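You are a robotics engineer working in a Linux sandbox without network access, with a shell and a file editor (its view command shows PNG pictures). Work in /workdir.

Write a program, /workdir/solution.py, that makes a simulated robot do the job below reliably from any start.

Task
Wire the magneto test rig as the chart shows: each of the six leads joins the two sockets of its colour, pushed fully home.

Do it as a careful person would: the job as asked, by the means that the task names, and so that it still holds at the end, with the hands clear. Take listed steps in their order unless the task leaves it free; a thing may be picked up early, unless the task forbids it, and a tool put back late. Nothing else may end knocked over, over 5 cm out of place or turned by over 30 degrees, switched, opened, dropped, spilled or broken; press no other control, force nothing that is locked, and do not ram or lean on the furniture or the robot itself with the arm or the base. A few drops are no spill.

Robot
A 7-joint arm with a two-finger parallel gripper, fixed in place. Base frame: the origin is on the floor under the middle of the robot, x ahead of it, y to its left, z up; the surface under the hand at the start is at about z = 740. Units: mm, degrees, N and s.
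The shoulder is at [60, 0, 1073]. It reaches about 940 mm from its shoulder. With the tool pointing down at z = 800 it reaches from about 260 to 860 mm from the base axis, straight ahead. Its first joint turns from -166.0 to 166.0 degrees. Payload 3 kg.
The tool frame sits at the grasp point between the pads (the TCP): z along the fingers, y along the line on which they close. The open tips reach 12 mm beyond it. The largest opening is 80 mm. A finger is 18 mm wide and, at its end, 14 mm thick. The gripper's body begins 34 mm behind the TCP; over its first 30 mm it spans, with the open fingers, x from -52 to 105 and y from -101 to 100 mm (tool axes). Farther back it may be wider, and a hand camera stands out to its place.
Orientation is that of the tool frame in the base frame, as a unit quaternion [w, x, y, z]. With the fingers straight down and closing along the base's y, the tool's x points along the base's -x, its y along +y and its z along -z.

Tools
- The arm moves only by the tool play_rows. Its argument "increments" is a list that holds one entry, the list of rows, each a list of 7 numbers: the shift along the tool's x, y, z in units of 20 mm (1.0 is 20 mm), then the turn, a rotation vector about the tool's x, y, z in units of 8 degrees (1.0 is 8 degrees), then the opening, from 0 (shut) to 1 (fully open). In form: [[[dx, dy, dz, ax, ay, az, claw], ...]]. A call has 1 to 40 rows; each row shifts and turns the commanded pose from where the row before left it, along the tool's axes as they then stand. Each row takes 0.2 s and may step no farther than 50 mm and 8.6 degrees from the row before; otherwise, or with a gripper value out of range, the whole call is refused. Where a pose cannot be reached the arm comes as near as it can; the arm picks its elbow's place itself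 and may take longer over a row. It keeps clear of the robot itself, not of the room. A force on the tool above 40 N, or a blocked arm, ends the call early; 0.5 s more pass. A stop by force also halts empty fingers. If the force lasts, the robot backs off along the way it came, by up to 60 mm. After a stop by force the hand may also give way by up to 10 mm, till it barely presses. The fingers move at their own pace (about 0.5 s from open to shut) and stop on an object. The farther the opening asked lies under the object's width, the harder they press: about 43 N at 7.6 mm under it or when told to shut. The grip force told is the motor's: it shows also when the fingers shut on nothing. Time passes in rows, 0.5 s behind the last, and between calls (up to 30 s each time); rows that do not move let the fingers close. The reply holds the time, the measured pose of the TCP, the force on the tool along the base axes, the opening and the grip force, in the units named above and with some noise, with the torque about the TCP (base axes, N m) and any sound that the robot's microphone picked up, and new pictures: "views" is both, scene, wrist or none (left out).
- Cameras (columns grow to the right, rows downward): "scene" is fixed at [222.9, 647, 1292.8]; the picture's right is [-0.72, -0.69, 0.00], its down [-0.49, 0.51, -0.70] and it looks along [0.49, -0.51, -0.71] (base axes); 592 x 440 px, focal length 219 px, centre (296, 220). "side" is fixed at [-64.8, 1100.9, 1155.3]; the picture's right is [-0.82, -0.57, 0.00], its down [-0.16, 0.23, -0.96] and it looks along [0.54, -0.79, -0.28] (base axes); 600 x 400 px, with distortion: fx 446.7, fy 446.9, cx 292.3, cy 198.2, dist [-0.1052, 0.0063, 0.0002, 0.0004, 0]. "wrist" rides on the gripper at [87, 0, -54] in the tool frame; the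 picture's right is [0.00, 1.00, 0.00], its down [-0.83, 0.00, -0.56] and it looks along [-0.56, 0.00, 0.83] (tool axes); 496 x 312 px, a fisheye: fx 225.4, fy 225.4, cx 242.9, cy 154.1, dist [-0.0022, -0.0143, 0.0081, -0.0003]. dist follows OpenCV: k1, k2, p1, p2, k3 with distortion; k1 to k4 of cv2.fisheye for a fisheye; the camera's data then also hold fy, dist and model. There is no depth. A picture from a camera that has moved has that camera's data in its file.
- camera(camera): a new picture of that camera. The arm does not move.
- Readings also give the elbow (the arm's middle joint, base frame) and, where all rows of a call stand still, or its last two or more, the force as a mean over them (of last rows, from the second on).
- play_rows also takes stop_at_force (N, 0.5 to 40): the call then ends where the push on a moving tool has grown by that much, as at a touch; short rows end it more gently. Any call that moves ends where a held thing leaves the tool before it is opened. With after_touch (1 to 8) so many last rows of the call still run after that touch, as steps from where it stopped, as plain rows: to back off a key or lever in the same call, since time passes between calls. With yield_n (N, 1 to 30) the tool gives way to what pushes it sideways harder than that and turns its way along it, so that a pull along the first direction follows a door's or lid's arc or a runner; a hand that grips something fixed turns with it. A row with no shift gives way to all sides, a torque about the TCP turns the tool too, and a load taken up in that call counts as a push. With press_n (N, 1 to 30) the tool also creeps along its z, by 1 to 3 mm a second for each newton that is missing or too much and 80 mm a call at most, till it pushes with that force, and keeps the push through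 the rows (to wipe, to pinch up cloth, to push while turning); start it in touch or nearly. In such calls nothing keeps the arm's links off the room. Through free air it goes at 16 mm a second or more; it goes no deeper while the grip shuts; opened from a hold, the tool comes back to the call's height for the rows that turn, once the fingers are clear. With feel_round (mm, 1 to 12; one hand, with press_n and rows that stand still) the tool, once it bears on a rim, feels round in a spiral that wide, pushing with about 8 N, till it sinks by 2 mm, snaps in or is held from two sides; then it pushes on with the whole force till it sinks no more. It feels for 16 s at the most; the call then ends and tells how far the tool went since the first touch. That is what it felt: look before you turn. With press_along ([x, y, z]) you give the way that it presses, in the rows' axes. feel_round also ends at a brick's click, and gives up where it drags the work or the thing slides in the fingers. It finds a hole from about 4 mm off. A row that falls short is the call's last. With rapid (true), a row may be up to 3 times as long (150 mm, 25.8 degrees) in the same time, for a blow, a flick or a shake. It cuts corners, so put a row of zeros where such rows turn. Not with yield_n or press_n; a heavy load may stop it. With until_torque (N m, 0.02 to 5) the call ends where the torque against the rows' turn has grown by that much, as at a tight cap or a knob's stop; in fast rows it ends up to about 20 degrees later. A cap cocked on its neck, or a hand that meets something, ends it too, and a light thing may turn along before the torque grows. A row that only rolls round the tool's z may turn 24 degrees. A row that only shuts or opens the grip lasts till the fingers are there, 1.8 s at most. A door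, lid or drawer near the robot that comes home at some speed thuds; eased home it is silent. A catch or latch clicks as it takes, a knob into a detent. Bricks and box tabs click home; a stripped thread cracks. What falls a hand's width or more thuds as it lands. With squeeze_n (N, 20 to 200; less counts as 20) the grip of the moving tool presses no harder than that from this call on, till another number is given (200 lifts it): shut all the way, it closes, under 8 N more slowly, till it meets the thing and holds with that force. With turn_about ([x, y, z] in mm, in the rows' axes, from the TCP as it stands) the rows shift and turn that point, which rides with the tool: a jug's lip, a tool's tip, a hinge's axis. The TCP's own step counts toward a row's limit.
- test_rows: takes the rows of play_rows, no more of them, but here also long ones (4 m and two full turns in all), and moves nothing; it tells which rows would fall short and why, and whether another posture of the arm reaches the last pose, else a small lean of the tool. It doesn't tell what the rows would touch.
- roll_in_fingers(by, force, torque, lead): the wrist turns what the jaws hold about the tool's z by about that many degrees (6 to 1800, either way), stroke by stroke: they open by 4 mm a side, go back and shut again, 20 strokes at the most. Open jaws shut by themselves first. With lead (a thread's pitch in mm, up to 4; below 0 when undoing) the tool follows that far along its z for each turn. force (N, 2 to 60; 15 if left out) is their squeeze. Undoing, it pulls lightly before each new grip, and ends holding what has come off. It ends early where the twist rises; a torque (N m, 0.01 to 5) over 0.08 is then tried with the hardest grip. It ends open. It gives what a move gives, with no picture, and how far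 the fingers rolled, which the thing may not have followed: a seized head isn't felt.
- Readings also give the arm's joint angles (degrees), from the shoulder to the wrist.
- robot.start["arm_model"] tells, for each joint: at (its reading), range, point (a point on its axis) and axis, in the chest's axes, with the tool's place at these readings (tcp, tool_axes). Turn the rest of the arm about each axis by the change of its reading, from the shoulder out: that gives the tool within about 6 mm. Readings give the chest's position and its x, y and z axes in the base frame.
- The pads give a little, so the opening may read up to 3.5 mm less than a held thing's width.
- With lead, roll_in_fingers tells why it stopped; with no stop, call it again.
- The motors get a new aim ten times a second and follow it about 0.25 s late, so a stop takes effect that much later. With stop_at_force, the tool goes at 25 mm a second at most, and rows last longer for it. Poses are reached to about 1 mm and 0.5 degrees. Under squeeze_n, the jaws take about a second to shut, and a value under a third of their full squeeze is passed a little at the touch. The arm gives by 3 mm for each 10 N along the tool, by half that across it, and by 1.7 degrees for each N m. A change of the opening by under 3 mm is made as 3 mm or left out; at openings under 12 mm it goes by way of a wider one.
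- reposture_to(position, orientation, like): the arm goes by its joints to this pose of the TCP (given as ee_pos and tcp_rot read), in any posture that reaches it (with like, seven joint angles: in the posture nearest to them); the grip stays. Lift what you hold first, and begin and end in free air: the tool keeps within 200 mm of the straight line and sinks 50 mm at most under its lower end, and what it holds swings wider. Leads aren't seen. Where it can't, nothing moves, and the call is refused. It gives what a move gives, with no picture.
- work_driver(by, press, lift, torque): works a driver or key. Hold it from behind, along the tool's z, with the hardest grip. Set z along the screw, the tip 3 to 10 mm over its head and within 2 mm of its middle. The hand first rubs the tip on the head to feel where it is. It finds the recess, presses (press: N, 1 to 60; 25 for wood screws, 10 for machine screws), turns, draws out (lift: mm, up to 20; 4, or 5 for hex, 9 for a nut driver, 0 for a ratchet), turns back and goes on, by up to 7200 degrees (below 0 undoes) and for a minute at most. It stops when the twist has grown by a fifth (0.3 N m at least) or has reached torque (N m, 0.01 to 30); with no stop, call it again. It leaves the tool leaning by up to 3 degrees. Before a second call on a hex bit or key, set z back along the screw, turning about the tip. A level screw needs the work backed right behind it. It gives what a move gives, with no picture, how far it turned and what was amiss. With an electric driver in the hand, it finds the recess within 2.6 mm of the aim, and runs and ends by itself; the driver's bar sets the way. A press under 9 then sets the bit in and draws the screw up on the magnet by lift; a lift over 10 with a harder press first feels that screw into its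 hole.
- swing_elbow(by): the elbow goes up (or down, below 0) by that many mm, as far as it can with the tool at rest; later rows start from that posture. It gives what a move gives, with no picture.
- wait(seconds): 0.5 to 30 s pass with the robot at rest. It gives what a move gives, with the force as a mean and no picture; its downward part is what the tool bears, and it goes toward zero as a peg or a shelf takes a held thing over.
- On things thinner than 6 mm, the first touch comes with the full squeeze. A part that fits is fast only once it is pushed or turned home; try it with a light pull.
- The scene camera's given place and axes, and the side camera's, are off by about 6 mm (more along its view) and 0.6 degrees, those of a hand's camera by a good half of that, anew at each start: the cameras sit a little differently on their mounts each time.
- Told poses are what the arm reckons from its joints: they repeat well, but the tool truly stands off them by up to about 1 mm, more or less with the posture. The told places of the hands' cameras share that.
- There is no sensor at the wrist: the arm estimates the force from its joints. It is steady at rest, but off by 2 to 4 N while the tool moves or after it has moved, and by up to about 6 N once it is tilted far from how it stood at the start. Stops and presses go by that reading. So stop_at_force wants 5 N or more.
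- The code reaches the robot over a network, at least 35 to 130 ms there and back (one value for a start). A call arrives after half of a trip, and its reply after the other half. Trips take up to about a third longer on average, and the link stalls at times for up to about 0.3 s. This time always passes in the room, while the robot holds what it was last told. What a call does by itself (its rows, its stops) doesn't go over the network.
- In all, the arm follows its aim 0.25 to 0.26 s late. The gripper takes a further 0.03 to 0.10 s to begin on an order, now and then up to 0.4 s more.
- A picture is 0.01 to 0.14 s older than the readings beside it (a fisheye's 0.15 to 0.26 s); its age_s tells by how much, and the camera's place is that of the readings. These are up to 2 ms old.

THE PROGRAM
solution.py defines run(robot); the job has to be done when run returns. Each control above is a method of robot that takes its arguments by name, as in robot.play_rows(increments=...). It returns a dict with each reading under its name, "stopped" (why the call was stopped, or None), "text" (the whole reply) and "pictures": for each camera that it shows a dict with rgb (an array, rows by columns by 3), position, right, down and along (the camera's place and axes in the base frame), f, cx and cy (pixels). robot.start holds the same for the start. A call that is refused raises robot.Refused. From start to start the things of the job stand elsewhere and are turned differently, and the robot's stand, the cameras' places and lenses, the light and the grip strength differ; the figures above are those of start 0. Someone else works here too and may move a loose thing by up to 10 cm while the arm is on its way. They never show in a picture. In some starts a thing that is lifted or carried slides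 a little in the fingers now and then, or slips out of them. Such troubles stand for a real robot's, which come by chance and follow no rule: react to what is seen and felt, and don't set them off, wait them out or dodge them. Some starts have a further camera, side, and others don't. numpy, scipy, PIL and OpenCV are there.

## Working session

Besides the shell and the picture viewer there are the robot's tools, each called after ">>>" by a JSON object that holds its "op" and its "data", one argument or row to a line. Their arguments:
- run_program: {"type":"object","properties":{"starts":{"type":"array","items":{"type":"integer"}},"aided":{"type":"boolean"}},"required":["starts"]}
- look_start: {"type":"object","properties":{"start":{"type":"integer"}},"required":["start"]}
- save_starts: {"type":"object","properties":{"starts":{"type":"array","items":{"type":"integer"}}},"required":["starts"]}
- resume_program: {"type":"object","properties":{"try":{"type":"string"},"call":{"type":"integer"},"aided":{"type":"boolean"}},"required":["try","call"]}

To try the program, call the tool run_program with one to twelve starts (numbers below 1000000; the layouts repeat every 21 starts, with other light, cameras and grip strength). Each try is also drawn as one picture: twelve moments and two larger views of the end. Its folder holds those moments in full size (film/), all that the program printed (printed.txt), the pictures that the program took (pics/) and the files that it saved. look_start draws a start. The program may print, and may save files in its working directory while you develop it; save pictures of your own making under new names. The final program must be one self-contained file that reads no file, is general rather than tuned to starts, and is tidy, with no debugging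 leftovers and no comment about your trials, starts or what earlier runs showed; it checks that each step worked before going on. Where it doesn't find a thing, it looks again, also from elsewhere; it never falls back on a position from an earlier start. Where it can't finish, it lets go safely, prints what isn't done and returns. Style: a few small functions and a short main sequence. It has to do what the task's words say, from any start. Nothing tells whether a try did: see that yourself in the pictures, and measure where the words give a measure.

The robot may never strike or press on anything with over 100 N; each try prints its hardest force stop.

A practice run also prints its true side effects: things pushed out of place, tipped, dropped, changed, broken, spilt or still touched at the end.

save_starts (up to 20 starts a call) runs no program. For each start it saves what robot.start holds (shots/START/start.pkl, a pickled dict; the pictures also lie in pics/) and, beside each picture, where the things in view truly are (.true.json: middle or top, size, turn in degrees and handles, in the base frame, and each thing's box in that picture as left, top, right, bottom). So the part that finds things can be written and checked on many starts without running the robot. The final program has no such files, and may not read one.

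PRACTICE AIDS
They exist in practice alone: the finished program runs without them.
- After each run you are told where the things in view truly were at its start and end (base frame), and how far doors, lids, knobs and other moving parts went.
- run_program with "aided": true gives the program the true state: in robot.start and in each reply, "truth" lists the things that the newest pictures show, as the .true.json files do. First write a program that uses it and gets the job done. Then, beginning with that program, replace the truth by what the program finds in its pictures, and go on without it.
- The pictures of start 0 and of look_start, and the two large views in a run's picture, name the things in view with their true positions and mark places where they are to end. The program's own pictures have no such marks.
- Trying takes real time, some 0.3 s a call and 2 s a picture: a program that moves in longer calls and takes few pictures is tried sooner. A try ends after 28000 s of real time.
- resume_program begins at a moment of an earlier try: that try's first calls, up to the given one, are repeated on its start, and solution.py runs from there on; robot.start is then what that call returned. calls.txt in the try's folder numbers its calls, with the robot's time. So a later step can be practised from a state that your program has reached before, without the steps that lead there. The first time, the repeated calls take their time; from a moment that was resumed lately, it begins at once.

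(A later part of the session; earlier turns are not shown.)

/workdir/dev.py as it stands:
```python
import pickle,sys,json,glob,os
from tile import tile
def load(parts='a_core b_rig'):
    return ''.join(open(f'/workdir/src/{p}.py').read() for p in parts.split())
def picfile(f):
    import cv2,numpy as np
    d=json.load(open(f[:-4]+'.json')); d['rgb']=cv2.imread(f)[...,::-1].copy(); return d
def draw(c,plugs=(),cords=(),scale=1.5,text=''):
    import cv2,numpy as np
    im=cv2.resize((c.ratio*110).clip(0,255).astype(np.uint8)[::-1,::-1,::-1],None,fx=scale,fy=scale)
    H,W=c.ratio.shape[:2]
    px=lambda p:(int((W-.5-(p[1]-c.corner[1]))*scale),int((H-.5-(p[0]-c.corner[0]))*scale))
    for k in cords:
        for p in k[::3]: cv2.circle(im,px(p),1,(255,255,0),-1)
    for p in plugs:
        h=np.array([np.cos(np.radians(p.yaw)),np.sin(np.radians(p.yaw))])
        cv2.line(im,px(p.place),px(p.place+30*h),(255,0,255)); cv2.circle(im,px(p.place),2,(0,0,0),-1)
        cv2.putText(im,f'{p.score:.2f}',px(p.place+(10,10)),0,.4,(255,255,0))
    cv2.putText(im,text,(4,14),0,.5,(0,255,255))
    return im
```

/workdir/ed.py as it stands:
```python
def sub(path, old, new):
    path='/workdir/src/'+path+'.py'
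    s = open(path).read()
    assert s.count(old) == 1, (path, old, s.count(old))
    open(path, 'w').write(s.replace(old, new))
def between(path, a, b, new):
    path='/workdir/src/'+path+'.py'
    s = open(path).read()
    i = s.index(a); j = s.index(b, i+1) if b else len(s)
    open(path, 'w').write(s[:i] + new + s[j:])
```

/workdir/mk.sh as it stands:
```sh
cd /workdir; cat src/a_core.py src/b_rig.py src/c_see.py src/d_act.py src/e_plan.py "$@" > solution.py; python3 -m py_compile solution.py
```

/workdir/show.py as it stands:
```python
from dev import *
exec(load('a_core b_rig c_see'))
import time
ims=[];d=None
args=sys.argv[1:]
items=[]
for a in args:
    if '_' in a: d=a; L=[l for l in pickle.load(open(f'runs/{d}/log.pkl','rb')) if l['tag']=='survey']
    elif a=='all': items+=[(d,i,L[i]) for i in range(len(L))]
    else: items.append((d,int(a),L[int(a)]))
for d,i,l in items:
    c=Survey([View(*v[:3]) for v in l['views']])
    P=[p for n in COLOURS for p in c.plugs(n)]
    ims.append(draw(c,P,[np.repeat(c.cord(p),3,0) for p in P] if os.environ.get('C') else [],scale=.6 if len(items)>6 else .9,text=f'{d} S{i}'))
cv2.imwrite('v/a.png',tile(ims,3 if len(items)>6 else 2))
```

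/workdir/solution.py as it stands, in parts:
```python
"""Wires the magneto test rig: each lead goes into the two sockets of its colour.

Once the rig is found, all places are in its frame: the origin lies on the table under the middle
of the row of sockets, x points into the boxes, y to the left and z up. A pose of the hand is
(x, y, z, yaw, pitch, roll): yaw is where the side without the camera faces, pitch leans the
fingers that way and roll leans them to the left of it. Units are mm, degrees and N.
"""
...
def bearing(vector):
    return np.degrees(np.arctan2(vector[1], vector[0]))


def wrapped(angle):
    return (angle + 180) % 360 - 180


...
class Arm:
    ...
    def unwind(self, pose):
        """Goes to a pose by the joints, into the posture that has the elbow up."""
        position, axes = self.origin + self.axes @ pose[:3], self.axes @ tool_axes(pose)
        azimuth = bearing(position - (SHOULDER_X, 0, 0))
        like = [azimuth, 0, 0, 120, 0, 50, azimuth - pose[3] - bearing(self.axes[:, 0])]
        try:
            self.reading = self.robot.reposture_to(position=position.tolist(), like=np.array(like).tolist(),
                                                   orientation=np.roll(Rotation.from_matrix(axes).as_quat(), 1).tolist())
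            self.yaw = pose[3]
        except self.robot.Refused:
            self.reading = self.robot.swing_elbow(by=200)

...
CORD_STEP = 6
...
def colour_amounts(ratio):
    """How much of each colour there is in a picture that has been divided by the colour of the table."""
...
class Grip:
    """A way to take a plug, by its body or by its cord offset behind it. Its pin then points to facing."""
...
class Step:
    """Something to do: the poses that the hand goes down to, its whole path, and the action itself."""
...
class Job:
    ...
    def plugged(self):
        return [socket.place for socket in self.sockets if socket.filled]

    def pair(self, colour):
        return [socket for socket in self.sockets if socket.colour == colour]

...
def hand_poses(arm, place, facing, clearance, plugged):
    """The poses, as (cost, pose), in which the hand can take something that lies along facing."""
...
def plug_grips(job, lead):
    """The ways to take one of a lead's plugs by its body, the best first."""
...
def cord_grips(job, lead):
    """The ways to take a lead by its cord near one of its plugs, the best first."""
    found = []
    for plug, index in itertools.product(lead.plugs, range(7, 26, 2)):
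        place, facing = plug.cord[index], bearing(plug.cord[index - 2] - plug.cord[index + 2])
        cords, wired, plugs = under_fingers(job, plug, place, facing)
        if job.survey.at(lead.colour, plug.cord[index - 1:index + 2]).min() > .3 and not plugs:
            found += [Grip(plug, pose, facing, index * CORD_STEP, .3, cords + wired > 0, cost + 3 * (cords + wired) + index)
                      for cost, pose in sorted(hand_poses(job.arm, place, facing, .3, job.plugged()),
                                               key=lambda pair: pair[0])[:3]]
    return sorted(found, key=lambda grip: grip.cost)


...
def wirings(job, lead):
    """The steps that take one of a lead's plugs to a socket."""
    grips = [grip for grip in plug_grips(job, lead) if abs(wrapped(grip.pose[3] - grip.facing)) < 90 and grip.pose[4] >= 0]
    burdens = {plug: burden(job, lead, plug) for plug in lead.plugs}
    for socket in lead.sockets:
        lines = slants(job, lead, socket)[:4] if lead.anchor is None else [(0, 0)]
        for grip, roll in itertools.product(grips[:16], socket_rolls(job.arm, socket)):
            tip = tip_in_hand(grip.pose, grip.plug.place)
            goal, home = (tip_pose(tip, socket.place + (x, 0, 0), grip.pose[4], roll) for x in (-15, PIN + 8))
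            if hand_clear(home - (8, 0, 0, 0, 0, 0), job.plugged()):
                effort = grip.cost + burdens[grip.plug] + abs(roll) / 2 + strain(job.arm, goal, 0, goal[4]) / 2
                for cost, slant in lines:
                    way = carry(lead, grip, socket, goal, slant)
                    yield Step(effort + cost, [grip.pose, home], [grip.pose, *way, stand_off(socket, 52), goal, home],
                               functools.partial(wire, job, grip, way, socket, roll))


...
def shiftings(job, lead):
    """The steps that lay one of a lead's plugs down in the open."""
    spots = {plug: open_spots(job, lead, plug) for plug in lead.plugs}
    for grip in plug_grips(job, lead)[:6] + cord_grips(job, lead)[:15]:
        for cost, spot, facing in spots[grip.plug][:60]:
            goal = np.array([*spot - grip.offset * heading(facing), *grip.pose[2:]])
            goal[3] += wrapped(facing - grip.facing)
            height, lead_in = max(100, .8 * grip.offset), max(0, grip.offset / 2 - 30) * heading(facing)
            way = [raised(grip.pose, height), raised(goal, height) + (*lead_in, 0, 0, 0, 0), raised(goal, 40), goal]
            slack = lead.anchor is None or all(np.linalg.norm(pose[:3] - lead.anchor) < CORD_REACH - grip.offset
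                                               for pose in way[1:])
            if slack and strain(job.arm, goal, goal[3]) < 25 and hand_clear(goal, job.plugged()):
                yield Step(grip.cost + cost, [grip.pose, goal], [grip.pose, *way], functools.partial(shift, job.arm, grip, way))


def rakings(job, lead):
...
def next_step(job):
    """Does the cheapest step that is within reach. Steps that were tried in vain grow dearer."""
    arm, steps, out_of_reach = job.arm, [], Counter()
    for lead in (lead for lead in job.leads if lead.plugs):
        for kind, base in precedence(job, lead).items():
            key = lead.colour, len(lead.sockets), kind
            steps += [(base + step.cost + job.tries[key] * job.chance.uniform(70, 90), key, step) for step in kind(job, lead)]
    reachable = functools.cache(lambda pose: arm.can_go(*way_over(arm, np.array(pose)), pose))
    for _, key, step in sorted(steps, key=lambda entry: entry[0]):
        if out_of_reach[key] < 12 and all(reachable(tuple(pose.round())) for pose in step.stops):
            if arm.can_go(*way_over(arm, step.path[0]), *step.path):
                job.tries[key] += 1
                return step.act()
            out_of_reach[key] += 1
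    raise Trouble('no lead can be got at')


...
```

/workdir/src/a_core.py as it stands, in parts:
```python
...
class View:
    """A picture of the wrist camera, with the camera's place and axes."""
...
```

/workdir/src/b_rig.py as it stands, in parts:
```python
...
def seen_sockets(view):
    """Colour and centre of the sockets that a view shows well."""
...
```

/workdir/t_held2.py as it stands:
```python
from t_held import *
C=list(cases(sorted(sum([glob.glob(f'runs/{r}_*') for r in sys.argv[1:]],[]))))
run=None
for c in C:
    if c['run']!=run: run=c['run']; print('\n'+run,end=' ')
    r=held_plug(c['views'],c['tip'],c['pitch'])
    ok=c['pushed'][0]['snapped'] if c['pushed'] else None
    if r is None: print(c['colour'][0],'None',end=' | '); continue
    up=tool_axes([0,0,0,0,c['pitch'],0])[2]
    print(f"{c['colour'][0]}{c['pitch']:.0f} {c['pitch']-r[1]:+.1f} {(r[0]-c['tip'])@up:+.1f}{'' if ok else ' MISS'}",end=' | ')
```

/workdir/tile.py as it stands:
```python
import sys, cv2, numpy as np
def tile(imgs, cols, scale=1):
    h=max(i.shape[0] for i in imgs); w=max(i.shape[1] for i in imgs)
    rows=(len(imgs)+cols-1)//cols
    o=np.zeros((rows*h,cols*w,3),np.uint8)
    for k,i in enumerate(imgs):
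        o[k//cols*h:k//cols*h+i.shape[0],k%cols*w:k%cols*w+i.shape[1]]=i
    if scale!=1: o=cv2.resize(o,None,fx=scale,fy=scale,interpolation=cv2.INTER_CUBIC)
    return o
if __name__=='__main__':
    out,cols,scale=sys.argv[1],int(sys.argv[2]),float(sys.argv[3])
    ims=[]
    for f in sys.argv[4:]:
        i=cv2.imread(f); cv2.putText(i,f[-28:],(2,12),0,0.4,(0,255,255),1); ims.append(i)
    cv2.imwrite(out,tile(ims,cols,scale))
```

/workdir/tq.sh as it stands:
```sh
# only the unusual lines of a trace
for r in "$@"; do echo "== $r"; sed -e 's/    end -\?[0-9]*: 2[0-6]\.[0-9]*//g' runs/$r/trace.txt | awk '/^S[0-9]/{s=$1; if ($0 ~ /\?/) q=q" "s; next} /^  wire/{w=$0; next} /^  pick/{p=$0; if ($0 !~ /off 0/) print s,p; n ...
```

```bash
cd /workdir && python3 - <<'E'
from ed import *
sub('a_core','''        like = [azimuth, 0, 0, 120, 0, 50, azimuth - pose[3] - bearing(self.axes[:, 0])]
        try:
            self.reading = self.robot.reposture_to(position=position.tolist(), like=np.array(like).tolist(),
                                                   orientation=np.roll(Rotation.from_matrix(axes).as_quat(), 1).tolist())
''','''        like = np.array([azimuth, 0, 0, 120, 0, 50, azimuth - pose[3] - bearing(self.axes[:, 0])])
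        orientation = np.roll(Rotation.from_matrix(axes).as_quat(), 1)
        try:
            self.reading = self.robot.reposture_to(position=position.tolist(), orientation=orientation.tolist(),
                                                   like=like.tolist())
''')
sub('e_plan','''            found += [Grip(plug, pose, facing, index * CORD_STEP, .3, cords + wired > 0, cost + 3 * (cords + wired) + index)
                      for cost, pose in sorted(hand_poses(job.arm, place, facing, .3, job.plugged()),
                                               key=lambda pair: pair[0])[:3]]
''','''            poses = sorted(hand_poses(job.arm, place, facing, .3, job.plugged()), key=lambda pair: pair[0])
            trouble = 3 * (cords + wired) + index
            found += [Grip(plug, pose, facing, index * CORD_STEP, .3, cords + wired > 0, cost + trouble)
                      for cost, pose in poses[:3]]
''')
sub('e_plan','''    grips = [grip for grip in plug_grips(job, lead) if abs(wrapped(grip.pose[3] - grip.facing)) < 90 and grip.pose[4] >= 0]
''','''    grips = [grip for grip in plug_grips(job, lead)
             if abs(wrapped(grip.pose[3] - grip.facing)) < 90 and grip.pose[4] >= 0]
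''')
sub('e_plan','''                yield Step(grip.cost + cost, [grip.pose, goal], [grip.pose, *way], functools.partial(shift, job.arm, grip, way))
''','''                yield Step(grip.cost + cost, [grip.pose, goal], [grip.pose, *way],
                           functools.partial(shift, job.arm, grip, way))
''')
sub('e_plan','''            steps += [(base + step.cost + job.tries[key] * job.chance.uniform(70, 90), key, step) for step in kind(job, lead)]
''','''            steps += [(base + step.cost + job.tries[key] * job.chance.uniform(70, 90), key, step)
                      for step in kind(job, lead)]
''')
s=open('dev.py').read()
s=s.replace("for p in parts.split())\n","for p in parts.split()).replace('self.amount = colour_amounts(rgb / table)','self.ratio = rgb / table; self.amount = colour_amounts(self.ratio)')\n",1)
open('dev.py','w').write(s)
E
sh mk.sh; awk 'length>120' solution.py; sh mk.sh src/z_log.py; cp solution.py sol_037.py; python3 show.py 036_start66 4 5 && echo ok
```

```text
ok
```

>>> {"op": "run_program", "data": {
  "starts": [76,77,78,79,80,81,82,83,85,87,89,95]
}}

```text
start 76: the program ran to its end; ended at 895 s after 629 calls; force stops 0; side effects: none; picture: runs/037_start76/film.png
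truly, at the start (base frame, mm): orange lead middle [502.0, 479.0, 742.0]; orange plug middle [470.0, 641.0, 746.0], turned 34.0 degrees; orange plug middle [535.0, 317.0, 746.0], turned 46.0 degrees; blue lead middle [450.0, 470.0, 742.0]; blue plug middle [413.0, 631.0, 746.0], turned 176.0 degrees; blue plug middle [487.0, 310.0, 746.0], turned 178.0 degrees; red lead middle [300.0, 486.0, 742.0]; red plug middle [290.0, 650.0, 746.0], turned 21.0 degrees; red plug middle [309.0, 321.0, 746.0], turned 29.0 degrees; yellow lead middle [355.0, 46.0, 742.0]; yellow plug middle [364.0, 211.0, 746.0], turned 162.0 degrees; yellow plug middle [345.0, -118.0, 746.0], turned 163.0 degrees; green lead middle [389.0, 57.0, 742.0]; green plug middle [393.0, 222.0, 746.0], turned 30.0 degrees; green plug middle [384.0, -108.0, 746.0], turned 24.0 degrees; white lead middle [439.0, 52.0, 742.0]
truly, at the end (base frame, mm): orange lead middle [506.0, 534.0, 762.0]; orange plug middle [566.0, 615.0, 785.0], turned -60.0 degrees; orange plug middle [566.0, 522.0, 785.0], turned 67.0 degrees; blue lead middle [489.0, 389.0, 765.0]; blue plug middle [566.0, 296.0, 785.0], turned 13.0 degrees; blue plug middle [566.0, 470.0, 785.0], turned 90.0 degrees; red lead middle [479.0, 389.0, 763.0]; red plug middle [566.0, 348.0, 785.0], turned -14.0 degrees; red plug middle [566.0, 418.0, 785.0], turned 178.0 degrees; yellow lead middle [487.0, 162.0, 769.0]; yellow plug middle [566.0, 70.0, 785.0], turned 58.0 degrees; yellow plug middle [566.0, 244.0, 785.0], turned 174.0 degrees; green lead middle [479.0, 163.0, 763.0]; green plug middle [566.0, 192.0, 785.0], turned -75.0 degrees; green plug middle [566.0, 122.0, 785.0], turned 134.0 degrees; white lead middle [480.0, -19.0, 763.0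]
All six leads are wired.

start 77: the program ran to its end; ended at 936 s after 671 calls; force stops 0; side effects: none; picture: runs/037_start77/film.png
truly, at the start (base frame, mm): orange lead middle [325.0, 549.0, 744.0]; orange plug middle [219.0, 672.0, 746.0], turned -35.0 degrees; orange plug middle [396.0, 403.0, 746.0], turned -72.0 degrees; blue lead middle [353.0, 480.0, 742.0]; blue plug middle [241.0, 598.0, 746.0], turned -72.0 degrees; blue plug middle [468.0, 363.0, 746.0], turned -71.0 degrees; red lead middle [298.0, 404.0, 742.0]; red plug middle [150.0, 477.0, 746.0], turned 81.0 degrees; red plug middle [445.0, 330.0, 746.0], turned 89.0 degrees; yellow lead middle [469.0, 151.0, 742.0]; yellow plug middle [365.0, 279.0, 746.0], turned -155.0 degrees; yellow plug middle [573.0, 23.0, 746.0], turned -155.0 degrees; green lead middle [658.0, 152.0, 742.0]; green plug middle [510.0, 220.0, 746.0], turned 73.0 degrees; green plug middle [796.0, 70.0, 746.0], turned 7.0 degrees; white lead middle [667.0, 114.0, 744.0]
truly, at the end (base frame, mm): orange lead middle [287.0, 534.0, 764.0]; orange plug middle [319.0, 623.0, 785.0], turned -30.0 degrees; orange plug middle [384.0, 557.0, 785.0], turned 61.0 degrees; blue lead middle [423.0, 407.0, 769.0]; blue plug middle [544.0, 398.0, 785.0], turned 90.0 degrees; blue plug middle [421.0, 521.0, 785.0], turned -4.0 degrees; red lead middle [417.0, 403.0, 763.0]; red plug middle [458.0, 484.0, 785.0], turned 122.0 degrees; red plug middle [508.0, 434.0, 785.0], turned 159.0 degrees; yellow lead middle [583.0, 248.0, 770.0]; yellow plug middle [581.0, 361.0, 785.0], turned 87.0 degrees; yellow plug middle [704.0, 238.0, 785.0], turned -41.0 degrees; green lead middle [578.0, 240.0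, 763.0]; green plug middle [618.0, 324.0, 785.0], turned 39.0 degrees; green plug middle [667.0, 274.0, 785.0], turned -144.0 degrees; white lead middle [712.0, 107.0, 766.0]
All six leads are wired.

start 78: the program ran to its end; ended at 958 s after 651 calls; force stops 0; side effects: none; picture: runs/037_start78/film.png
truly, at the start (base frame, mm): orange lead middle [397.0, 521.0, 742.0]; orange plug middle [418.0, 685.0, 746.0], turned 86.0 degrees; orange plug middle [391.0, 357.0, 746.0], turned 122.0 degrees; blue lead middle [410.0, 521.0, 744.0]; blue plug middle [372.0, 681.0, 746.0], turned 102.0 degrees; blue plug middle [450.0, 361.0, 746.0], turned 19.0 degrees; red lead middle [326.0, 559.0, 742.0]; red plug middle [322.0, 724.0, 746.0], turned 19.0 degrees; red plug middle [330.0, 394.0, 746.0], turned 27.0 degrees; yellow lead middle [256.0, 128.0, 742.0]; yellow plug middle [261.0, 293.0, 746.0], turned 164.0 degrees; yellow plug middle [251.0, -37.0, 746.0], turned 165.0 degrees; green lead middle [414.0, -45.0, 744.0]; green plug middle [489.0, 101.0, 746.0], turned -123.0 degrees; green plug middle [355.0, -199.0, 746.0], turned 164.0 degrees; white lead middle [451.0, 65.0, 742.0]
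truly, at the end (base frame, mm): orange lead middle [458.0, 534.0, 760.0]; orange plug middle [516.0, 615.0, 785.0], turned -76.0 degrees; orange plug middle [516.0, 522.0, 785.0], turned 48.0 degrees; blue lead middle [477.0, 368.0, 765.0]; blue plug middle [516.0, 470.0, 785.0], turned 4.0 degrees; blue plug middle [516.0, 296.0, 785.0], turned -18.0 degrees; red lead middle [429.0, 389.0, 764.0]; red plug middle [516.0, 348.0, 785.0], turned -75.0 degrees; red plug middle [516.0, 418.0, 785.0], turned -63.0 degrees; yellow lead middle [437.0, 163.0, 769.0]; yellow plug middle [516.0, 70.0, 785.0], turned 15.0 degrees; yellow plug middle [516.0, 244.0, 785.0], turned 90.0 degrees; green lead middle [429.0, 162.0, 763.0]; green plug middle [516.0, 122.0, 785.0], turned 80.0 degrees; green plug middle [516.0, 192.0, 785.0], turned 123.0 degrees; white lead middle [430.0, -17.0, 764.0]
All six leads are wired.

start 79: the program ran to its end; ended at 948 s after 673 calls; force stops 0; side effects: none; picture: runs/037_start79/film.png
truly, at the start (base frame, mm): orange lead middle [590.0, 526.0, 742.0]; orange plug middle [575.0, 690.0, 746.0], turned 28.0 degrees; orange plug middle [632.0, 367.0, 746.0], turned -178.0 degrees; blue lead middle [562.0, 430.0, 742.0]; blue plug middle [523.0, 591.0, 746.0], turned 102.0 degrees; blue plug middle [604.0, 271.0, 746.0], turned 137.0 degrees; red lead middle [492.0, 531.0, 742.0]; red plug middle [459.0, 692.0, 746.0], turned 29.0 degrees; red plug middle [525.0, 369.0, 746.0], turned 37.0 degrees; yellow lead middle [452.0, -39.0, 742.0]; yellow plug middle [407.0, 120.0, 746.0], turned -179.0 degrees; yellow plug middle [497.0, -198.0, 746.0], turned -178.0 degrees; green lead middle [504.0, 80.0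, 742.0]; green plug middle [528.0, 242.0, 746.0], turned 87.0 degrees; green plug middle [506.0, -83.0, 746.0], turned -150.0 degrees; white lead middle [542.0, 87.0, 744.0]
truly, at the end (base frame, mm): orange lead middle [609.0, 534.0, 759.0]; orange plug middle [666.0, 615.0, 785.0], turned -14.0 degrees; orange plug middle [666.0, 522.0, 785.0], turned 2.0 degrees; blue lead middle [625.0, 369.0, 766.0]; blue plug middle [666.0, 296.0, 785.0], turned 87.0 degrees; blue plug middle [666.0, 470.0, 785.0], turned -98.0 degrees; red lead middle [578.0, 386.0, 764.0]; red plug middle [666.0, 348.0, 785.0], turned -84.0 degrees; red plug middle [666.0, 418.0, 785.0], turned -21.0 degrees; yellow lead middle [587.0, 162.0, 771.0]; yellow plug middle [666.0, 244.0, 785.0], turned -112.0 degrees; yellow plug middle [666.0, 70.0, 785.0], turned -148.0 degrees; green lead middle [578.0, 163.0, 764.0]; green plug middle [666.0, 192.0, 785.0], turned 76.0 degrees; green plug middle [666.0, 122.0, 785.0], turned -62.0 degrees; white lead middle [580.0, -18.0, 763.0]
All six leads are wired.

start 80: the program ran to its end; ended at 916 s after 626 calls; force stops 0; side effects: none; picture: runs/037_start80/film.png
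truly, at the start (base frame, mm): orange lead middle [599.0, 436.0, 742.0]; orange plug middle [560.0, 596.0, 746.0], turned 37.0 degrees; orange plug middle [639.0, 275.0, 746.0], turned 49.0 degrees; blue lead middle [508.0, 506.0, 742.0]; blue plug middle [507.0, 671.0, 746.0], turned 163.0 degrees; blue plug middle [510.0, 341.0, 746.0], turned 165.0 degrees; red lead middle [420.0, 361.0, 742.0]; red plug middle [441.0, 525.0, 746.0], turned 10.0 degrees; red plug middle [399.0, 198.0, 746.0], turned 18.0 degrees; yellow lead middle [429.0, -43.0, 742.0]; yellow plug middle [430.0, 122.0, 746.0], turned 165.0 degrees; yellow plug middle [428.0, -208.0, 746.0], turned 166.0 degrees; green lead middle [559.0, -35.0, 742.0]; green plug middle [511.0, 124.0, 746.0], turned 48.0 degrees; green plug middle [607.0, -192.0, 746.0], turned 43.0 degrees; white lead middle [505.0, 38.0, 742.0]
truly, at the end (base frame, mm): orange lead middle [608.0, 484.0, 760.0]; orange plug middle [666.0, 565.0, 785.0], turned -74.0 degrees; orange plug middle [666.0, 472.0, 785.0], turned -86.0 degrees; blue lead middle [589.0, 339.0, 764.0]; blue plug middle [666.0, 246.0, 785.0], turned -63.0 degrees; blue plug middle [666.0, 420.0, 785.0], turned 109.0 degrees; red lead middle [579.0, 340.0, 764.0]; red plug middle [666.0, 298.0, 785.0], turned 48.0 degrees; red plug middle [666.0, 368.0, 785.0], turned 89.0 degrees; yellow lead middle [587.0, 112.0, 771.0]; yellow plug middle [666.0, 20.0, 785.0], turned 63.0 degrees; yellow plug middle [666.0, 194.0, 785.0], turned 88.0 degrees; green lead middle [578.0, 113.0, 763.0]; green plug middle [666.0, 142.0, 785.0], turned -73.0 degrees; green plug middle [666.0, 72.0, 785.0], turned 107.0 degrees; white lead middle [580.0, -69.0, 763.0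]
All six leads are wired.

start 81: the program ran to its end; ended at 1241 s after 856 calls; force stops 0; side effects: none; picture: runs/037_start81/film.png
truly, at the start (base frame, mm): orange lead middle [479.0, 578.0, 742.0]; orange plug middle [484.0, 743.0, 746.0], turned 21.0 degrees; orange plug middle [474.0, 413.0, 746.0], turned 33.0 degrees; blue lead middle [339.0, 606.0, 742.0]; blue plug middle [347.0, 771.0, 746.0], turned 90.0 degrees; blue plug middle [328.0, 442.0, 746.0], turned 107.0 degrees; red lead middle [315.0, 679.0, 742.0]; red plug middle [301.0, 843.0, 746.0], turned 51.0 degrees; red plug middle [327.0, 514.0, 746.0], turned 65.0 degrees; yellow lead middle [310.0, 53.0, 742.0]; yellow plug middle [272.0, 214.0, 746.0], turned 179.0 degrees; yellow plug middle [348.0, -107.0, 746.0], turned 180.0 degrees; green lead middle [425.0, 232.0, 742.0]; green plug middle [384.0, 392.0, 746.0], turned 46.0 degrees; green plug middle [466.0, 73.0, 746.0], turned 40.0 degrees; white lead middle [342.0, 210.0, 742.0]
truly, at the end (base frame, mm): orange lead middle [456.0, 635.0, 760.0]; orange plug middle [516.0, 622.0, 785.0], turned -173.0 degrees; orange plug middle [516.0, 715.0, 785.0], turned -92.0 degrees; blue lead middle [473.0, 468.0, 766.0]; blue plug middle [516.0, 396.0, 785.0], turned 167.0 degrees; blue plug middle [516.0, 570.0, 785.0], turned 123.0 degrees; red lead middle [430.0, 489.0, 763.0]; red plug middle [516.0, 518.0, 785.0], turned -48.0 degrees; red plug middle [516.0, 448.0, 785.0], turned -126.0 degrees; yellow lead middle [439.0, 263.0, 766.0]; yellow plug middle [516.0, 344.0, 785.0], turned 64.0 degrees; yellow plug middle [516.0, 170.0, 785.0], turned 120.0 degrees; green lead middle [429.0, 251.0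, 770.0]; green plug middle [516.0, 292.0, 785.0], turned 134.0 degrees; green plug middle [516.0, 222.0, 785.0], turned 70.0 degrees; white lead middle [430.0, 81.0, 763.0]
Trying again: the green plug has slipped in the fingers.
Trying again: the green plug has slipped in the fingers.
Trying again: the green plug has slipped in the fingers.
All six leads are wired.

start 82: the program ran to its end; ended at 1356 s after 1036 calls; force stops 0; side effects: none; picture: runs/037_start82/film.png
truly, at the start (base frame, mm): orange lead middle [582.0, 326.0, 742.0]; orange plug middle [545.0, 487.0, 746.0], turned 36.0 degrees; orange plug middle [620.0, 165.0, 746.0], turned 48.0 degrees; blue lead middle [620.0, 481.0, 742.0]; blue plug middle [617.0, 646.0, 746.0], turned 164.0 degrees; blue plug middle [623.0, 316.0, 746.0], turned 166.0 degrees; red lead middle [424.0, 428.0, 742.0]; red plug middle [449.0, 591.0, 746.0], turned 9.0 degrees; red plug middle [399.0, 265.0, 746.0], turned 16.0 degrees; yellow lead middle [535.0, 118.0, 742.0]; yellow plug middle [532.0, 283.0, 746.0], turned 167.0 degrees; yellow plug middle [539.0, -47.0, 746.0], turned 168.0 degrees; green lead middle [599.0, 106.0, 742.0]; green plug middle [576.0, 270.0, 746.0], turned 39.0 degrees; green plug middle [622.0, -57.0, 746.0], turned 34.0 degrees; white lead middle [580.0, -53.0, 742.0]
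truly, at the end (base frame, mm): orange lead middle [599.0, 535.0, 771.0]; orange plug middle [666.0, 565.0, 785.0], turned 75.0 degrees; orange plug middle [666.0, 472.0, 785.0], turned 12.0 degrees; blue lead middle [587.0, 329.0, 770.0]; blue plug middle [666.0, 420.0, 785.0], turned -90.0 degrees; blue plug middle [666.0, 246.0, 785.0], turned -90.0 degrees; red lead middle [579.0, 339.0, 763.0]; red plug middle [666.0, 368.0, 785.0], turned 42.0 degrees; red plug middle [666.0, 298.0, 785.0], turned 78.0 degrees; yellow lead middle [590.0, 114.0, 764.0]; yellow plug middle [666.0, 194.0, 785.0], turned 23.0 degrees; yellow plug middle [666.0, 20.0, 785.0], turned 42.0 degrees; green lead middle [579.0, 113.0, 765.0]; green plug middle [666.0, 72.0, 785.0], turned 19.0 degrees; green plug middle [666.0, 142.0, 785.0], turned 28.0 degrees; white lead middle [580.0, -69.0, 763.0]
Trying again: another lead came up with the green one.
Trying again: another lead came up with the green one.
All six leads are wired.

start 83: the program ran to its end; ended at 900 s after 640 calls; force stops 1, the hardest at 57 N; side effects: none; picture: runs/037_start83/film.png
truly, at the start (base frame, mm): orange lead middle [493.0, 462.0, 742.0]; orange plug middle [502.0, 627.0, 746.0], turned 19.0 degrees; orange plug middle [483.0, 297.0, 746.0], turned 31.0 degrees; blue lead middle [448.0, 502.0, 742.0]; blue plug middle [452.0, 667.0, 746.0], turned 161.0 degrees; blue plug middle [444.0, 337.0, 746.0], turned 163.0 degrees; red lead middle [364.0, 516.0, 742.0]; red plug middle [354.0, 681.0, 746.0], turned 21.0 degrees; red plug middle [375.0, 351.0, 746.0], turned 29.0 degrees; yellow lead middle [451.0, -32.0, 742.0]; yellow plug middle [405.0, 127.0, 746.0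], turned -178.0 degrees; yellow plug middle [497.0, -190.0, 746.0], turned -177.0 degrees; green lead middle [568.0, 0.0, 742.0]; green plug middle [578.0, 165.0, 746.0], turned 28.0 degrees; green plug middle [559.0, -164.0, 746.0], turned 23.0 degrees; white lead middle [522.0, 70.0, 742.0]
truly, at the end (base frame, mm): orange lead middle [558.0, 534.0, 760.0]; orange plug middle [616.0, 615.0, 785.0], turned -75.0 degrees; orange plug middle [616.0, 522.0, 785.0], turned -180.0 degrees; blue lead middle [539.0, 389.0, 765.0]; blue plug middle [616.0, 296.0, 785.0], turned -36.0 degrees; blue plug middle [616.0, 470.0, 785.0], turned 125.0 degrees; red lead middle [529.0, 389.0, 764.0]; red plug middle [616.0, 348.0, 785.0], turned 70.0 degrees; red plug middle [616.0, 418.0, 785.0], turned 94.0 degrees; yellow lead middle [536.0, 161.0, 770.0]; yellow plug middle [616.0, 244.0, 785.0], turned -10.0 degrees; yellow plug middle [616.0, 70.0, 785.0], turned -127.0 degrees; green lead middle [529.0, 165.0, 765.0]; green plug middle [616.0, 122.0, 785.0], turned -92.0 degrees; green plug middle [616.0, 192.0, 785.0], turned -103.0 degrees; white lead middle [530.0, -18.0, 763.0]
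All six leads are wired.

start 85: the program ran to its end; ended at 1006 s after 675 calls; force stops 0; side effects: none; picture: runs/037_start85/film.png
truly, at the start (base frame, mm): orange lead middle [479.0, 585.0, 742.0]; orange plug middle [455.0, 748.0, 746.0], turned 107.0 degrees; orange plug middle [498.0, 421.0, 746.0], turned 108.0 degrees; blue lead middle [439.0, 503.0, 742.0]; blue plug middle [459.0, 667.0, 746.0], turned 156.0 degrees; blue plug middle [420.0, 339.0, 746.0], turned 158.0 degrees; red lead middle [349.0, 608.0, 742.0]; red plug middle [395.0, 766.0, 746.0], turned 2.0 degrees; red plug middle [303.0, 449.0, 746.0], turned 9.0 degrees; yellow lead middle [359.0, -21.0, 742.0]; yellow plug middle [378.0, 143.0, 746.0], turned 177.0 degrees; yellow plug middle [339.0, -184.0, 746.0], turned -177.0 degrees; green lead middle [300.0, 110.0, 742.0]; green plug middle [302.0, 276.0, 746.0], turned 31.0 degrees; green plug middle [297.0, -54.0, 746.0], turned 25.0 degrees; white lead middle [390.0, 150.0, 742.0]
truly, at the end (base frame, mm): orange lead middle [457.0, 583.0, 760.0]; orange plug middle [516.0, 665.0, 785.0], turned -76.0 degrees; orange plug middle [516.0, 572.0, 785.0], turned 69.0 degrees; blue lead middle [441.0, 437.0, 762.0]; blue plug middle [516.0, 520.0, 785.0], turned -117.0 degrees; blue plug middle [516.0, 346.0, 785.0], turned 142.0 degrees; red lead middle [427.0, 441.0, 775.0]; red plug middle [516.0, 468.0, 785.0], turned -89.0 degrees; red plug middle [516.0, 398.0, 785.0], turned 135.0 degrees; yellow lead middle [440.0, 214.0, 764.0]; yellow plug middle [516.0, 294.0, 785.0], turned -62.0 degrees; yellow plug middle [516.0, 120.0, 785.0], turned -23.0 degrees; green lead middle [429.0, 213.0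, 764.0]; green plug middle [516.0, 172.0, 785.0], turned -29.0 degrees; green plug middle [516.0, 242.0, 785.0], turned 106.0 degrees; white lead middle [430.0, 32.0, 763.0]
All six leads are wired.

start 87: the program ran to its end; ended at 960 s after 683 calls; force stops 0; side effects: none; picture: runs/037_start87/film.png
truly, at the start (base frame, mm): orange lead middle [518.0, 402.0, 742.0]; orange plug middle [538.0, 566.0, 746.0], turned 16.0 degrees; orange plug middle [499.0, 238.0, 746.0], turned 28.0 degrees; blue lead middle [450.0, 475.0, 742.0]; blue plug middle [485.0, 636.0, 746.0], turned 150.0 degrees; blue plug middle [415.0, 314.0, 746.0], turned 152.0 degrees; red lead middle [344.0, 558.0, 742.0]; red plug middle [382.0, 718.0, 746.0], turned 5.0 degrees; red plug middle [306.0, 397.0, 746.0], turned 12.0 degrees; yellow lead middle [339.0, 94.0, 742.0]; yellow plug middle [316.0, 257.0, 746.0], turned 173.0 degrees; yellow plug middle [361.0, -69.0, 746.0], turned 174.0 degrees; green lead middle [380.0, 57.0, 742.0]; green plug middle [352.0, 219.0, 746.0], turned 41.0 degrees; green plug middle [409.0, -106.0, 746.0], turned 36.0 degrees; white lead middle [513.0, -33.0, 742.0]
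truly, at the end (base frame, mm): orange lead middle [506.0, 535.0, 760.0]; orange plug middle [566.0, 522.0, 785.0], turned -142.0 degrees; orange plug middle [566.0, 615.0, 785.0], turned -170.0 degrees; blue lead middle [490.0, 389.0, 762.0]; blue plug middle [566.0, 296.0, 785.0], turned 3.0 degrees; blue plug middle [566.0, 470.0, 785.0], turned -172.0 degrees; red lead middle [479.0, 389.0, 763.0]; red plug middle [566.0, 348.0, 785.0], turned 11.0 degrees; red plug middle [566.0, 418.0, 785.0], turned 157.0 degrees; yellow lead middle [488.0, 163.0, 769.0]; yellow plug middle [566.0, 70.0, 785.0], turned 68.0 degrees; yellow plug middle [566.0, 244.0, 785.0], turned 52.0 degrees; green lead middle [479.0, 164.0, 763.0]; green plug middle [566.0, 192.0, 785.0], turned -135.0 degrees; green plug middle [566.0, 122.0, 785.0], turned -106.0 degrees; white lead middle [480.0, -19.0, 763.0]
All six leads are wired.

start 89: the program ran to its end; ended at 919 s after 661 calls; force stops 3, the hardest at 44 N; side effects: none; picture: runs/037_start89/film.png
truly, at the start (base frame, mm): orange lead middle [740.0, 17.0, 742.0]; orange plug middle [835.0, 151.0, 746.0], turned -78.0 degrees; orange plug middle [649.0, -121.0, 746.0], turned -68.0 degrees; blue lead middle [752.0, 36.0, 744.0]; blue plug middle [902.0, 105.0, 746.0], turned -30.0 degrees; blue plug middle [596.0, -15.0, 746.0], turned 111.0 degrees; red lead middle [615.0, 65.0, 742.0]; red plug middle [709.0, 201.0, 746.0], turned -17.0 degrees; red plug middle [521.0, -71.0, 746.0], turned -9.0 degrees; yellow lead middle [338.0, -369.0, 744.0]; yellow plug middle [429.0, -232.0, 746.0], turned -69.0 degrees; yellow plug middle [251.0, -510.0, 746.0], turned -122.0 degrees; green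 lead middle [357.0, -396.0, 742.0]; green plug middle [471.0, -280.0, 746.0], turned 141.0 degrees; green plug middle [218.0, -479.0, 746.0], turned -96.0 degrees; white lead middle [492.0, -292.0, 742.0]
truly, at the end (base frame, mm): orange lead middle [806.0, 20.0, 761.0]; orange plug middle [906.0, 35.0, 785.0], turned 42.0 degrees; orange plug middle [840.0, -31.0, 785.0], turned 31.0 degrees; blue lead middle [691.0, -71.0, 765.0]; blue plug middle [803.0, -68.0, 785.0], turned -100.0 degrees; blue plug middle [680.0, -191.0, 785.0], turned 58.0 degrees; red lead middle [684.0, -63.0, 763.0]; red plug middle [717.0, -154.0, 785.0], turned -98.0 degrees; red plug middle [766.0, -105.0, 785.0], turned 75.0 degrees; yellow lead middle [534.0, -231.0, 763.0]; yellow plug middle [520.0, -351.0, 785.0], turned 69.0 degrees; yellow plug middle [643.0, -228.0, 785.0], turned 74.0 degrees; green lead middle [525.0, -223.0, 763.0]; green plug middle [607.0, -264.0, 785.0], turned -171.0 degrees; green plug middle [557.0, -314.0, 785.0], turned 56.0 degrees; white lead middle [397.0, -353.0, 763.0]
All six leads are wired.

start 95: the program ran to its end; ended at 1168 s after 778 calls; force stops 3, the hardest at 44 N; side effects: none; picture: runs/037_start95/film.png
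truly, at the start (base frame, mm): orange lead middle [491.0, 444.0, 742.0]; orange plug middle [494.0, 609.0, 746.0], turned 22.0 degrees; orange plug middle [490.0, 279.0, 746.0], turned 34.0 degrees; blue lead middle [450.0, 446.0, 742.0]; blue plug middle [442.0, 611.0, 746.0], turned 165.0 degrees; blue plug middle [458.0, 282.0, 746.0], turned 167.0 degrees; red lead middle [398.0, 538.0, 742.0]; red plug middle [413.0, 702.0, 746.0], turned 12.0 degrees; red plug middle [382.0, 373.0, 746.0], turned 20.0 degrees; yellow lead middle [405.0, -76.0, 744.0]; yellow plug middle [467.0, 75.0, 746.0], turned -120.0 degrees; yellow plug middle [370.0, -237.0, 746.0], turned 40.0 degrees; green lead middle [349.0, 30.0, 742.0]; green plug middle [371.0, 194.0, 746.0], turned 24.0 degrees; green plug middle [326.0, -133.0, 746.0], turned 18.0 degrees; white lead middle [430.0, -11.0, 742.0]
truly, at the end (base frame, mm): orange lead middle [455.0, 485.0, 763.0]; orange plug middle [516.0, 472.0, 785.0], turned 2.0 degrees; blue lead middle [436.0, 336.0, 769.0]; blue plug middle [516.0, 246.0, 785.0], turned -21.0 degrees; blue plug middle [516.0, 420.0, 785.0], turned -174.0 degrees; red lead middle [429.0, 339.0, 763.0]; red plug middle [516.0, 368.0, 785.0], turned 7.0 degrees; red plug middle [516.0, 298.0, 785.0], turned 118.0 degrees; yellow lead middle [439.0, 113.0, 766.0]; yellow plug middle [516.0, 20.0, 785.0], turned 66.0 degrees; yellow plug middle [516.0, 194.0, 785.0], turned 87.0 degrees; green lead middle [429.0, 113.0, 765.0]; green plug middle [516.0, 72.0, 785.0], turned -56.0 degrees; green plug middle [516.0, 142.0, 785.0], turned 84.0 degrees; white lead middle [430.0, -68.0, 763.0]; white plug middle [516.0, -32.0, 785.0], turned -123.0 degrees
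Trying again: something lies behind the cord.
All six leads are wired.
```

```bash
cd /workdir && python3 t_held2.py 037 | tr '|' '\n' | grep -c MISS; sh tq.sh 037_start81 037_start82 037_start83 037_start89 037_start95
```

```text
9
== 037_start81
cal [524.8 369.2 740.4] [ 0.08 -0.08  3.42  0.03 -0.22  0.16] 9 views
S0   rake [-38 100 16 0 20 0] [-160 100 14 0 5 0]
S3   wire green -78 roll 0.0 slant 62   pick green [-154 7 15 103 10 0] clr 1.5 off 0 cost 6
S3   tilt 33.4 rise 15.7
S3   !! sight_plug the green plug has slipped in the fingers
S12   wire green -148 roll 0.0 slant -58   pick green [-142 -24 16 36 20 0] clr 1.5 off 0 cost 2
S12   tilt -6.0 rise -3.1
S12   !! sight_plug the green plug has slipped in the fingers
S12      [-149 -148 19 0 10 0]  | stop gap 11.2 F [0 0 1]
S13   shift to [-240 60 15 115 10 0]
S14   wire green -148 roll 0.0 slant -62   pick green [-242 58 15 116 10 0] clr 1.5 off 0 cost 0
S14   tilt -14.8 rise -5.6
S14   !! sight_plug the green plug has slipped in the fingers
S16   wire green -78 roll 0.0   pick green [-188 80 15 92 10 0] clr 1.5 off 0 cost 0
S16   tilt 11.7 rise 7.6
S16 check_all True 1239
low score: 
== 037_start82
cal [674.4 220.9 741.7] [-1.2   2.68  2.3  -0.17 -0.07 -0.1 ] 9 views
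S0   rake [-32 154 16 0 28 0] [-160 154 14 0 5 0]
S4   wire orange 346 roll 0.0 slant 58   pick orange [-157 240 16 76 20 0] clr 1.5 off 0 cost 2
S4   shift to [-122 376 14 -20 10 0]
S4   pick orange [-145 226 14 63 10 0] clr 0.3 off 126 cost 51
S4     end 26: None
S4     end 199: None
S5   shift to [-158 377 12 -14 0 0]
S5   pick orange [-215 372 12 40 0 0] clr 0.3 off 54 cost 12
S5     end 26: None
S5     end 199: None
S6   shift to [-168 356 14 -5 10 0]
S6   pick orange [-233 397 14 -1 10 0] clr 0.3 off 42 cost 7
S6     end 26: None
S6     end 199: None
S7   wire orange 252 roll 0.0   pick orange [-244 354 15 184 10 0] clr 1.5 off 0 cost 0
S7     end 26: None
S7     end 199: None
S8   wire red 148 roll 0.0 slant 62   pick red [-284 363 15 100 10 0] clr 1.5 off 0 cost 0
S8     end 26: None
S8     end 199: None
S9   wire red 78 roll 0.0   pick red [-201 -60 15 -100 10 0] clr 1.5 off 0 cost 10
S9     end 26: None
S9     end 199: None
S12   wire blue 199 roll 0.0   pick blue [-203 229 15 100 10 0] clr 1.5 off 0 cost 0
S12   shift to [-172 7 14 98 10 0]
S12   pick yellow [-147 -1 14 81 10 0] clr 0.3 off 54 cost 9
S15   wire green -148 roll 0.0 slant -62   pick green [-127 32 20 95 10 -5] clr 4.5 off 0 cost 65
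S15     caught
S15   !! pick another lead came up with the green one
S16   wire green -148 roll 0.0 slant -62   pick green [-128 33 17 79 10 -5] clr 1.5 off 0 cost 18
S16     caught
S16   !! pick another lead came up with the green one
S17   wire green -148 roll 0.0 slant -58   pick green [-129 36 17 67 10 -5] clr 1.5 off 0 cost 6
S17   tilt 4.2 rise 2.2
S18   wire green -78 roll 0.0   pick green [-208 62 15 112 10 0] clr 1.5 off 0 cost 0
S18 check_all True 1354
low score:  S3 S4 S5 S6 S7 S8 S9 S10 S11 S12
== 037_start83
cal [624.7 269.4 741.1] [-1.17  1.92  6.27 -0.53 -0.14 -0.08] 9 views
S2   wire blue 26 roll 0.0 slant -62   pick blue [-175 385 16 88 20 0] clr 1.5 off 0 cost 2
S2   tilt 3.0 rise 2.0
S6   wire red 78 roll 0.0 slant -62   pick red [-272 401 15 96 10 0] clr 1.5 off 0 cost 0
S6      [-20 79 53 -0 7 -0]  | stop gap 11.0 F [-1 -2 -2]
S6      [-10 79 54 0 3 0] snap | LIMIT at 57 N gap 11.0 F [-9 -4 4]
S11   wire yellow -26 roll 0.0   pick yellow [-190 25 15 104 10 0] clr 1.5 off 0 cost 0
S11 check_all True 897
low score: 
== 037_start89
cal [ 668.4 -215.3  740.1] [ 2.32  2.84  0.22 -0.02  0.27 -0.32] 10 views
S1   wire white -252 roll 0.0   pick white [-190 -121 15 104 10 0] clr 1.5 off 0 cost 0
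S1   tilt 3.8 rise 1.8
S5   wire blue 200 roll 0.0   pick blue [-184 253 15 100 10 0] clr 1.5 off 0 cost 0
S5      [-21 200 53 -0 8 0]  | stop gap 11.2 F [-2 2 -0]
S5      [-14 200 54 0 4 -0] snap | LIMIT at 43 N gap 11.2 F [0 0 -1]
S9   wire orange 253 roll 0.0   pick orange [-179 123 15 264 10 0] clr 1.5 off 0 cost 15
S9      [-21 252 56 -0 10 -0]  | stop gap 11.2 F [-5 2 -2]
S9      [-14 252 55 0 4 -1] snap | LIMIT at 44 N gap 11.2 F [-2 -0 -0]
S11   wire red 148 roll 0.0   pick red [-198 289 15 100 10 0] clr 1.5 off 0 cost 0
S11     end 347: 27.0
S11     end 253: 27.75
S11   push_again [-0 26 45] 25.25
S11      [-17 26 54 0 9 -0]  | LIMIT at 41 N gap 11.2 F [-4 3 3]
S11 check_all True 917
low score:  S6 S7 S8
== 037_start95
cal [525.3 220.6 741.3] [ 4.22  1.21  1.24 -0.18  0.09 -0.19] 9 views
S0   rake [-61 -335 15 0 12 0] [-160 -335 14 0 5 0]
S1   rake [-68 332 15 0 12 0] [-160 332 14 0 5 0]
S2   rake [-18 330 16 0 28 0] [-160 330 14 0 5 0]
S2   !! rake something lies behind the cord
S3   rake [-19 284 16 0 28 0] [-160 284 14 0 5 0]
S6   wire green -148 roll 0.0 slant -62   pick green [-155 -35 15 80 10 0] clr 1.5 off 0 cost 0
S6   tilt 3.3 rise 1.7
S6      [-21 -149 53 -0 6 -0]  | stop gap 10.8 F [-1 -3 2]
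S6      [-14 -149 54 0 1 -0] snap | LIMIT at 42 N gap 10.8 F [-2 -2 -1]
S11   wire white -252 roll -0.0   pick white [-185 -114 15 104 10 0] clr 1.5 off 0 cost 6
S11      [-23 -253 54 -0 8 0]  | stop gap 10.8 F [-0 -0 0]
S11      [-12 -253 55 0 3 -0] snap | LIMIT at 41 N gap 10.8 F [-3 1 4]
S12   shift to [-145 252 14 121 10 0]
S12   pick orange [-167 260 14 103 10 0] clr 0.3 off 126 cost 69
S14   wire orange 252 roll 0.0   pick orange [-195 125 15 252 10 0] clr 1.5 off 0 cost 5
S14      [-22 252 54 -0 9 -0]  | stop gap 10.8 F [0 -1 -2]
S14      [-18 251 55 0 5 0] snap | LIMIT at 44 N gap 10.8 F [-4 -3 2]
S16   wire blue 200 roll 0.0   pick blue [-144 253 17 80 10 -5] clr 1.5 off 0 cost 0
S16 check_all True 1166
low score: 
```

```bash
cd /workdir && cat > t_hue.py <<'E'
from dev import *
exec(load('a_core b_rig'))
import glob
from collections import defaultdict
H=defaultdict(list); cur=[None]
cn=colour_name
def colour_name(rgb):
    n=cn(rgb); h,s,v=cv2.cvtColor(np.float32([[rgb]]) / 255, cv2.COLOR_RGB2HSV)[0, 0]
    cur[0][n].append((wrapped(h) if n in('red','orange','yellow') else h,s,v)); return n
for d in sorted(sum([glob.glob(f'runs/{r}_*') for r in sys.argv[1:]],[])):
    c=pickle.load(open(d+'/log.pkl','rb'))[0]
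    if len(c['views'])<5: continue
    cur[0]=defaultdict(list)
    # views were stored in the rough frame
    for v in c['views'][1:]:
        try: seen_sockets(View(*v[:3]))
        except Exception as e: print(e)
    for n,l in cur[0].items(): H[n].append((*np.median(l,0),len(l),d[5:]))
for n,l in H.items():
    a=np.array([x[:4] for x in l]); print(n,len(l),'hue',a[:,0].min().round(1),a[:,0].max().round(1),'sat',a[:,1].min().round(2),a[:,1].max().round(2),'val',a[:,2].min().round(2),a[:,2].max().round(2),'n',a[:,3].min(),l[a[:,3].argmin()][4])
E
python3 t_hue.py 026 027 030 031 036 037
```

```text
orange 68 hue 22.4 26.4 sat 0.78 0.86 val 0.42 0.83 n 4.0 026_start37
red 68 hue -0.1 4.0 sat 0.7 0.8 val 0.35 0.66 n 6.0 026_start20
blue 68 hue 217.9 222.0 sat 0.65 0.78 val 0.32 0.57 n 6.0 026_start37
yellow 68 hue 43.1 52.6 sat 0.77 0.88 val 0.39 0.73 n 6.0 026_start33
green 68 hue 127.9 143.2 sat 0.58 0.69 val 0.25 0.48 n 5.0 026_start28
white 68 hue 15.2 318.5 sat 0.01 0.18 val 0.42 0.9 n 5.0 026_start31
```

```bash
cd /workdir && python3 - <<'E'
from ed import *
sub('a_core','''its colour.

Once the rig''','''its colour.

The wrist camera finds the sockets and, before every step, the leads. A step takes a plug to a
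socket, lays it down in the open, or rakes its cord out from the rig.

Once the rig''')
E
sh mk.sh; cp solution.py sol_038.py; rm -rf src_v4; cp -r src src_v4; grep -n "#\|open(\|pickle\|print(" solution.py; tail -45 solution.py
```

```text
37:# ---------------------------------------------------------------- geometry and the arm
197:# ---------------------------------------------------------------- the rig
354:# ---------------------------------------------------------------- seeing the leads
541:# ---------------------------------------------------------------- handling the leads
563:# Points on the fingers, when a little open or less, and on the hand, its camera and the wrist, in tool axes.
841:# ---------------------------------------------------------------- choosing what to do
1199:        print(f'No lead is wired: {trouble}.')
1209:            print(f'Trying again: {trouble}.')
1213:    print(f"Not wired: {', '.join(missing)}." if missing else 'All six leads are wired.')
    """Does the cheapest step that is within reach. Steps that were tried in vain grow dearer."""
    arm, steps, out_of_reach = job.arm, [], Counter()
    for lead in (lead for lead in job.leads if lead.plugs):
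        for kind, base in precedence(job, lead).items():
            key = lead.colour, len(lead.sockets), kind
            steps += [(base + step.cost + job.tries[key] * job.chance.uniform(70, 90), key, step)
                      for step in kind(job, lead)]
    reachable = functools.cache(lambda pose: arm.can_go(*way_over(arm, np.array(pose)), pose))
    for _, key, step in sorted(steps, key=lambda entry: entry[0]):
        if out_of_reach[key] < 12 and all(reachable(tuple(pose.round())) for pose in step.stops):
            if arm.can_go(*way_over(arm, step.path[0]), *step.path):
                job.tries[key] += 1
                return step.act()
            out_of_reach[key] += 1
    raise Trouble('no lead can be got at')


def check_all(job):
    """Looks at every socket once more, and tells whether all plugs are home."""
    for socket in sorted(job.sockets, key=lambda socket: socket.place[1] * -np.sign(job.arm.pose[1])):
        check_socket(job, socket)
    return all(socket.home for socket in job.sockets)


def run(robot):
    arm = Arm(robot)
    try:
        face_rig(arm)
        job = Job(arm, measure_sockets(arm))
    except Trouble as trouble:
        print(f'No lead is wired: {trouble}.')
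        return
    for _ in range(36):
        try:
            if len(job.plugged()) < len(job.sockets):
                take_stock(job)
                next_step(job)
            elif check_all(job):
                break
        except (Trouble, robot.Refused) as trouble:
            print(f'Trying again: {trouble}.')
            let_go(arm)
    withdraw(arm)
    missing = [colour for colour in COLOURS if not all(socket.home for socket in job.pair(colour))]
    print(f"Not wired: {', '.join(missing)}." if missing else 'All six leads are wired.')
```

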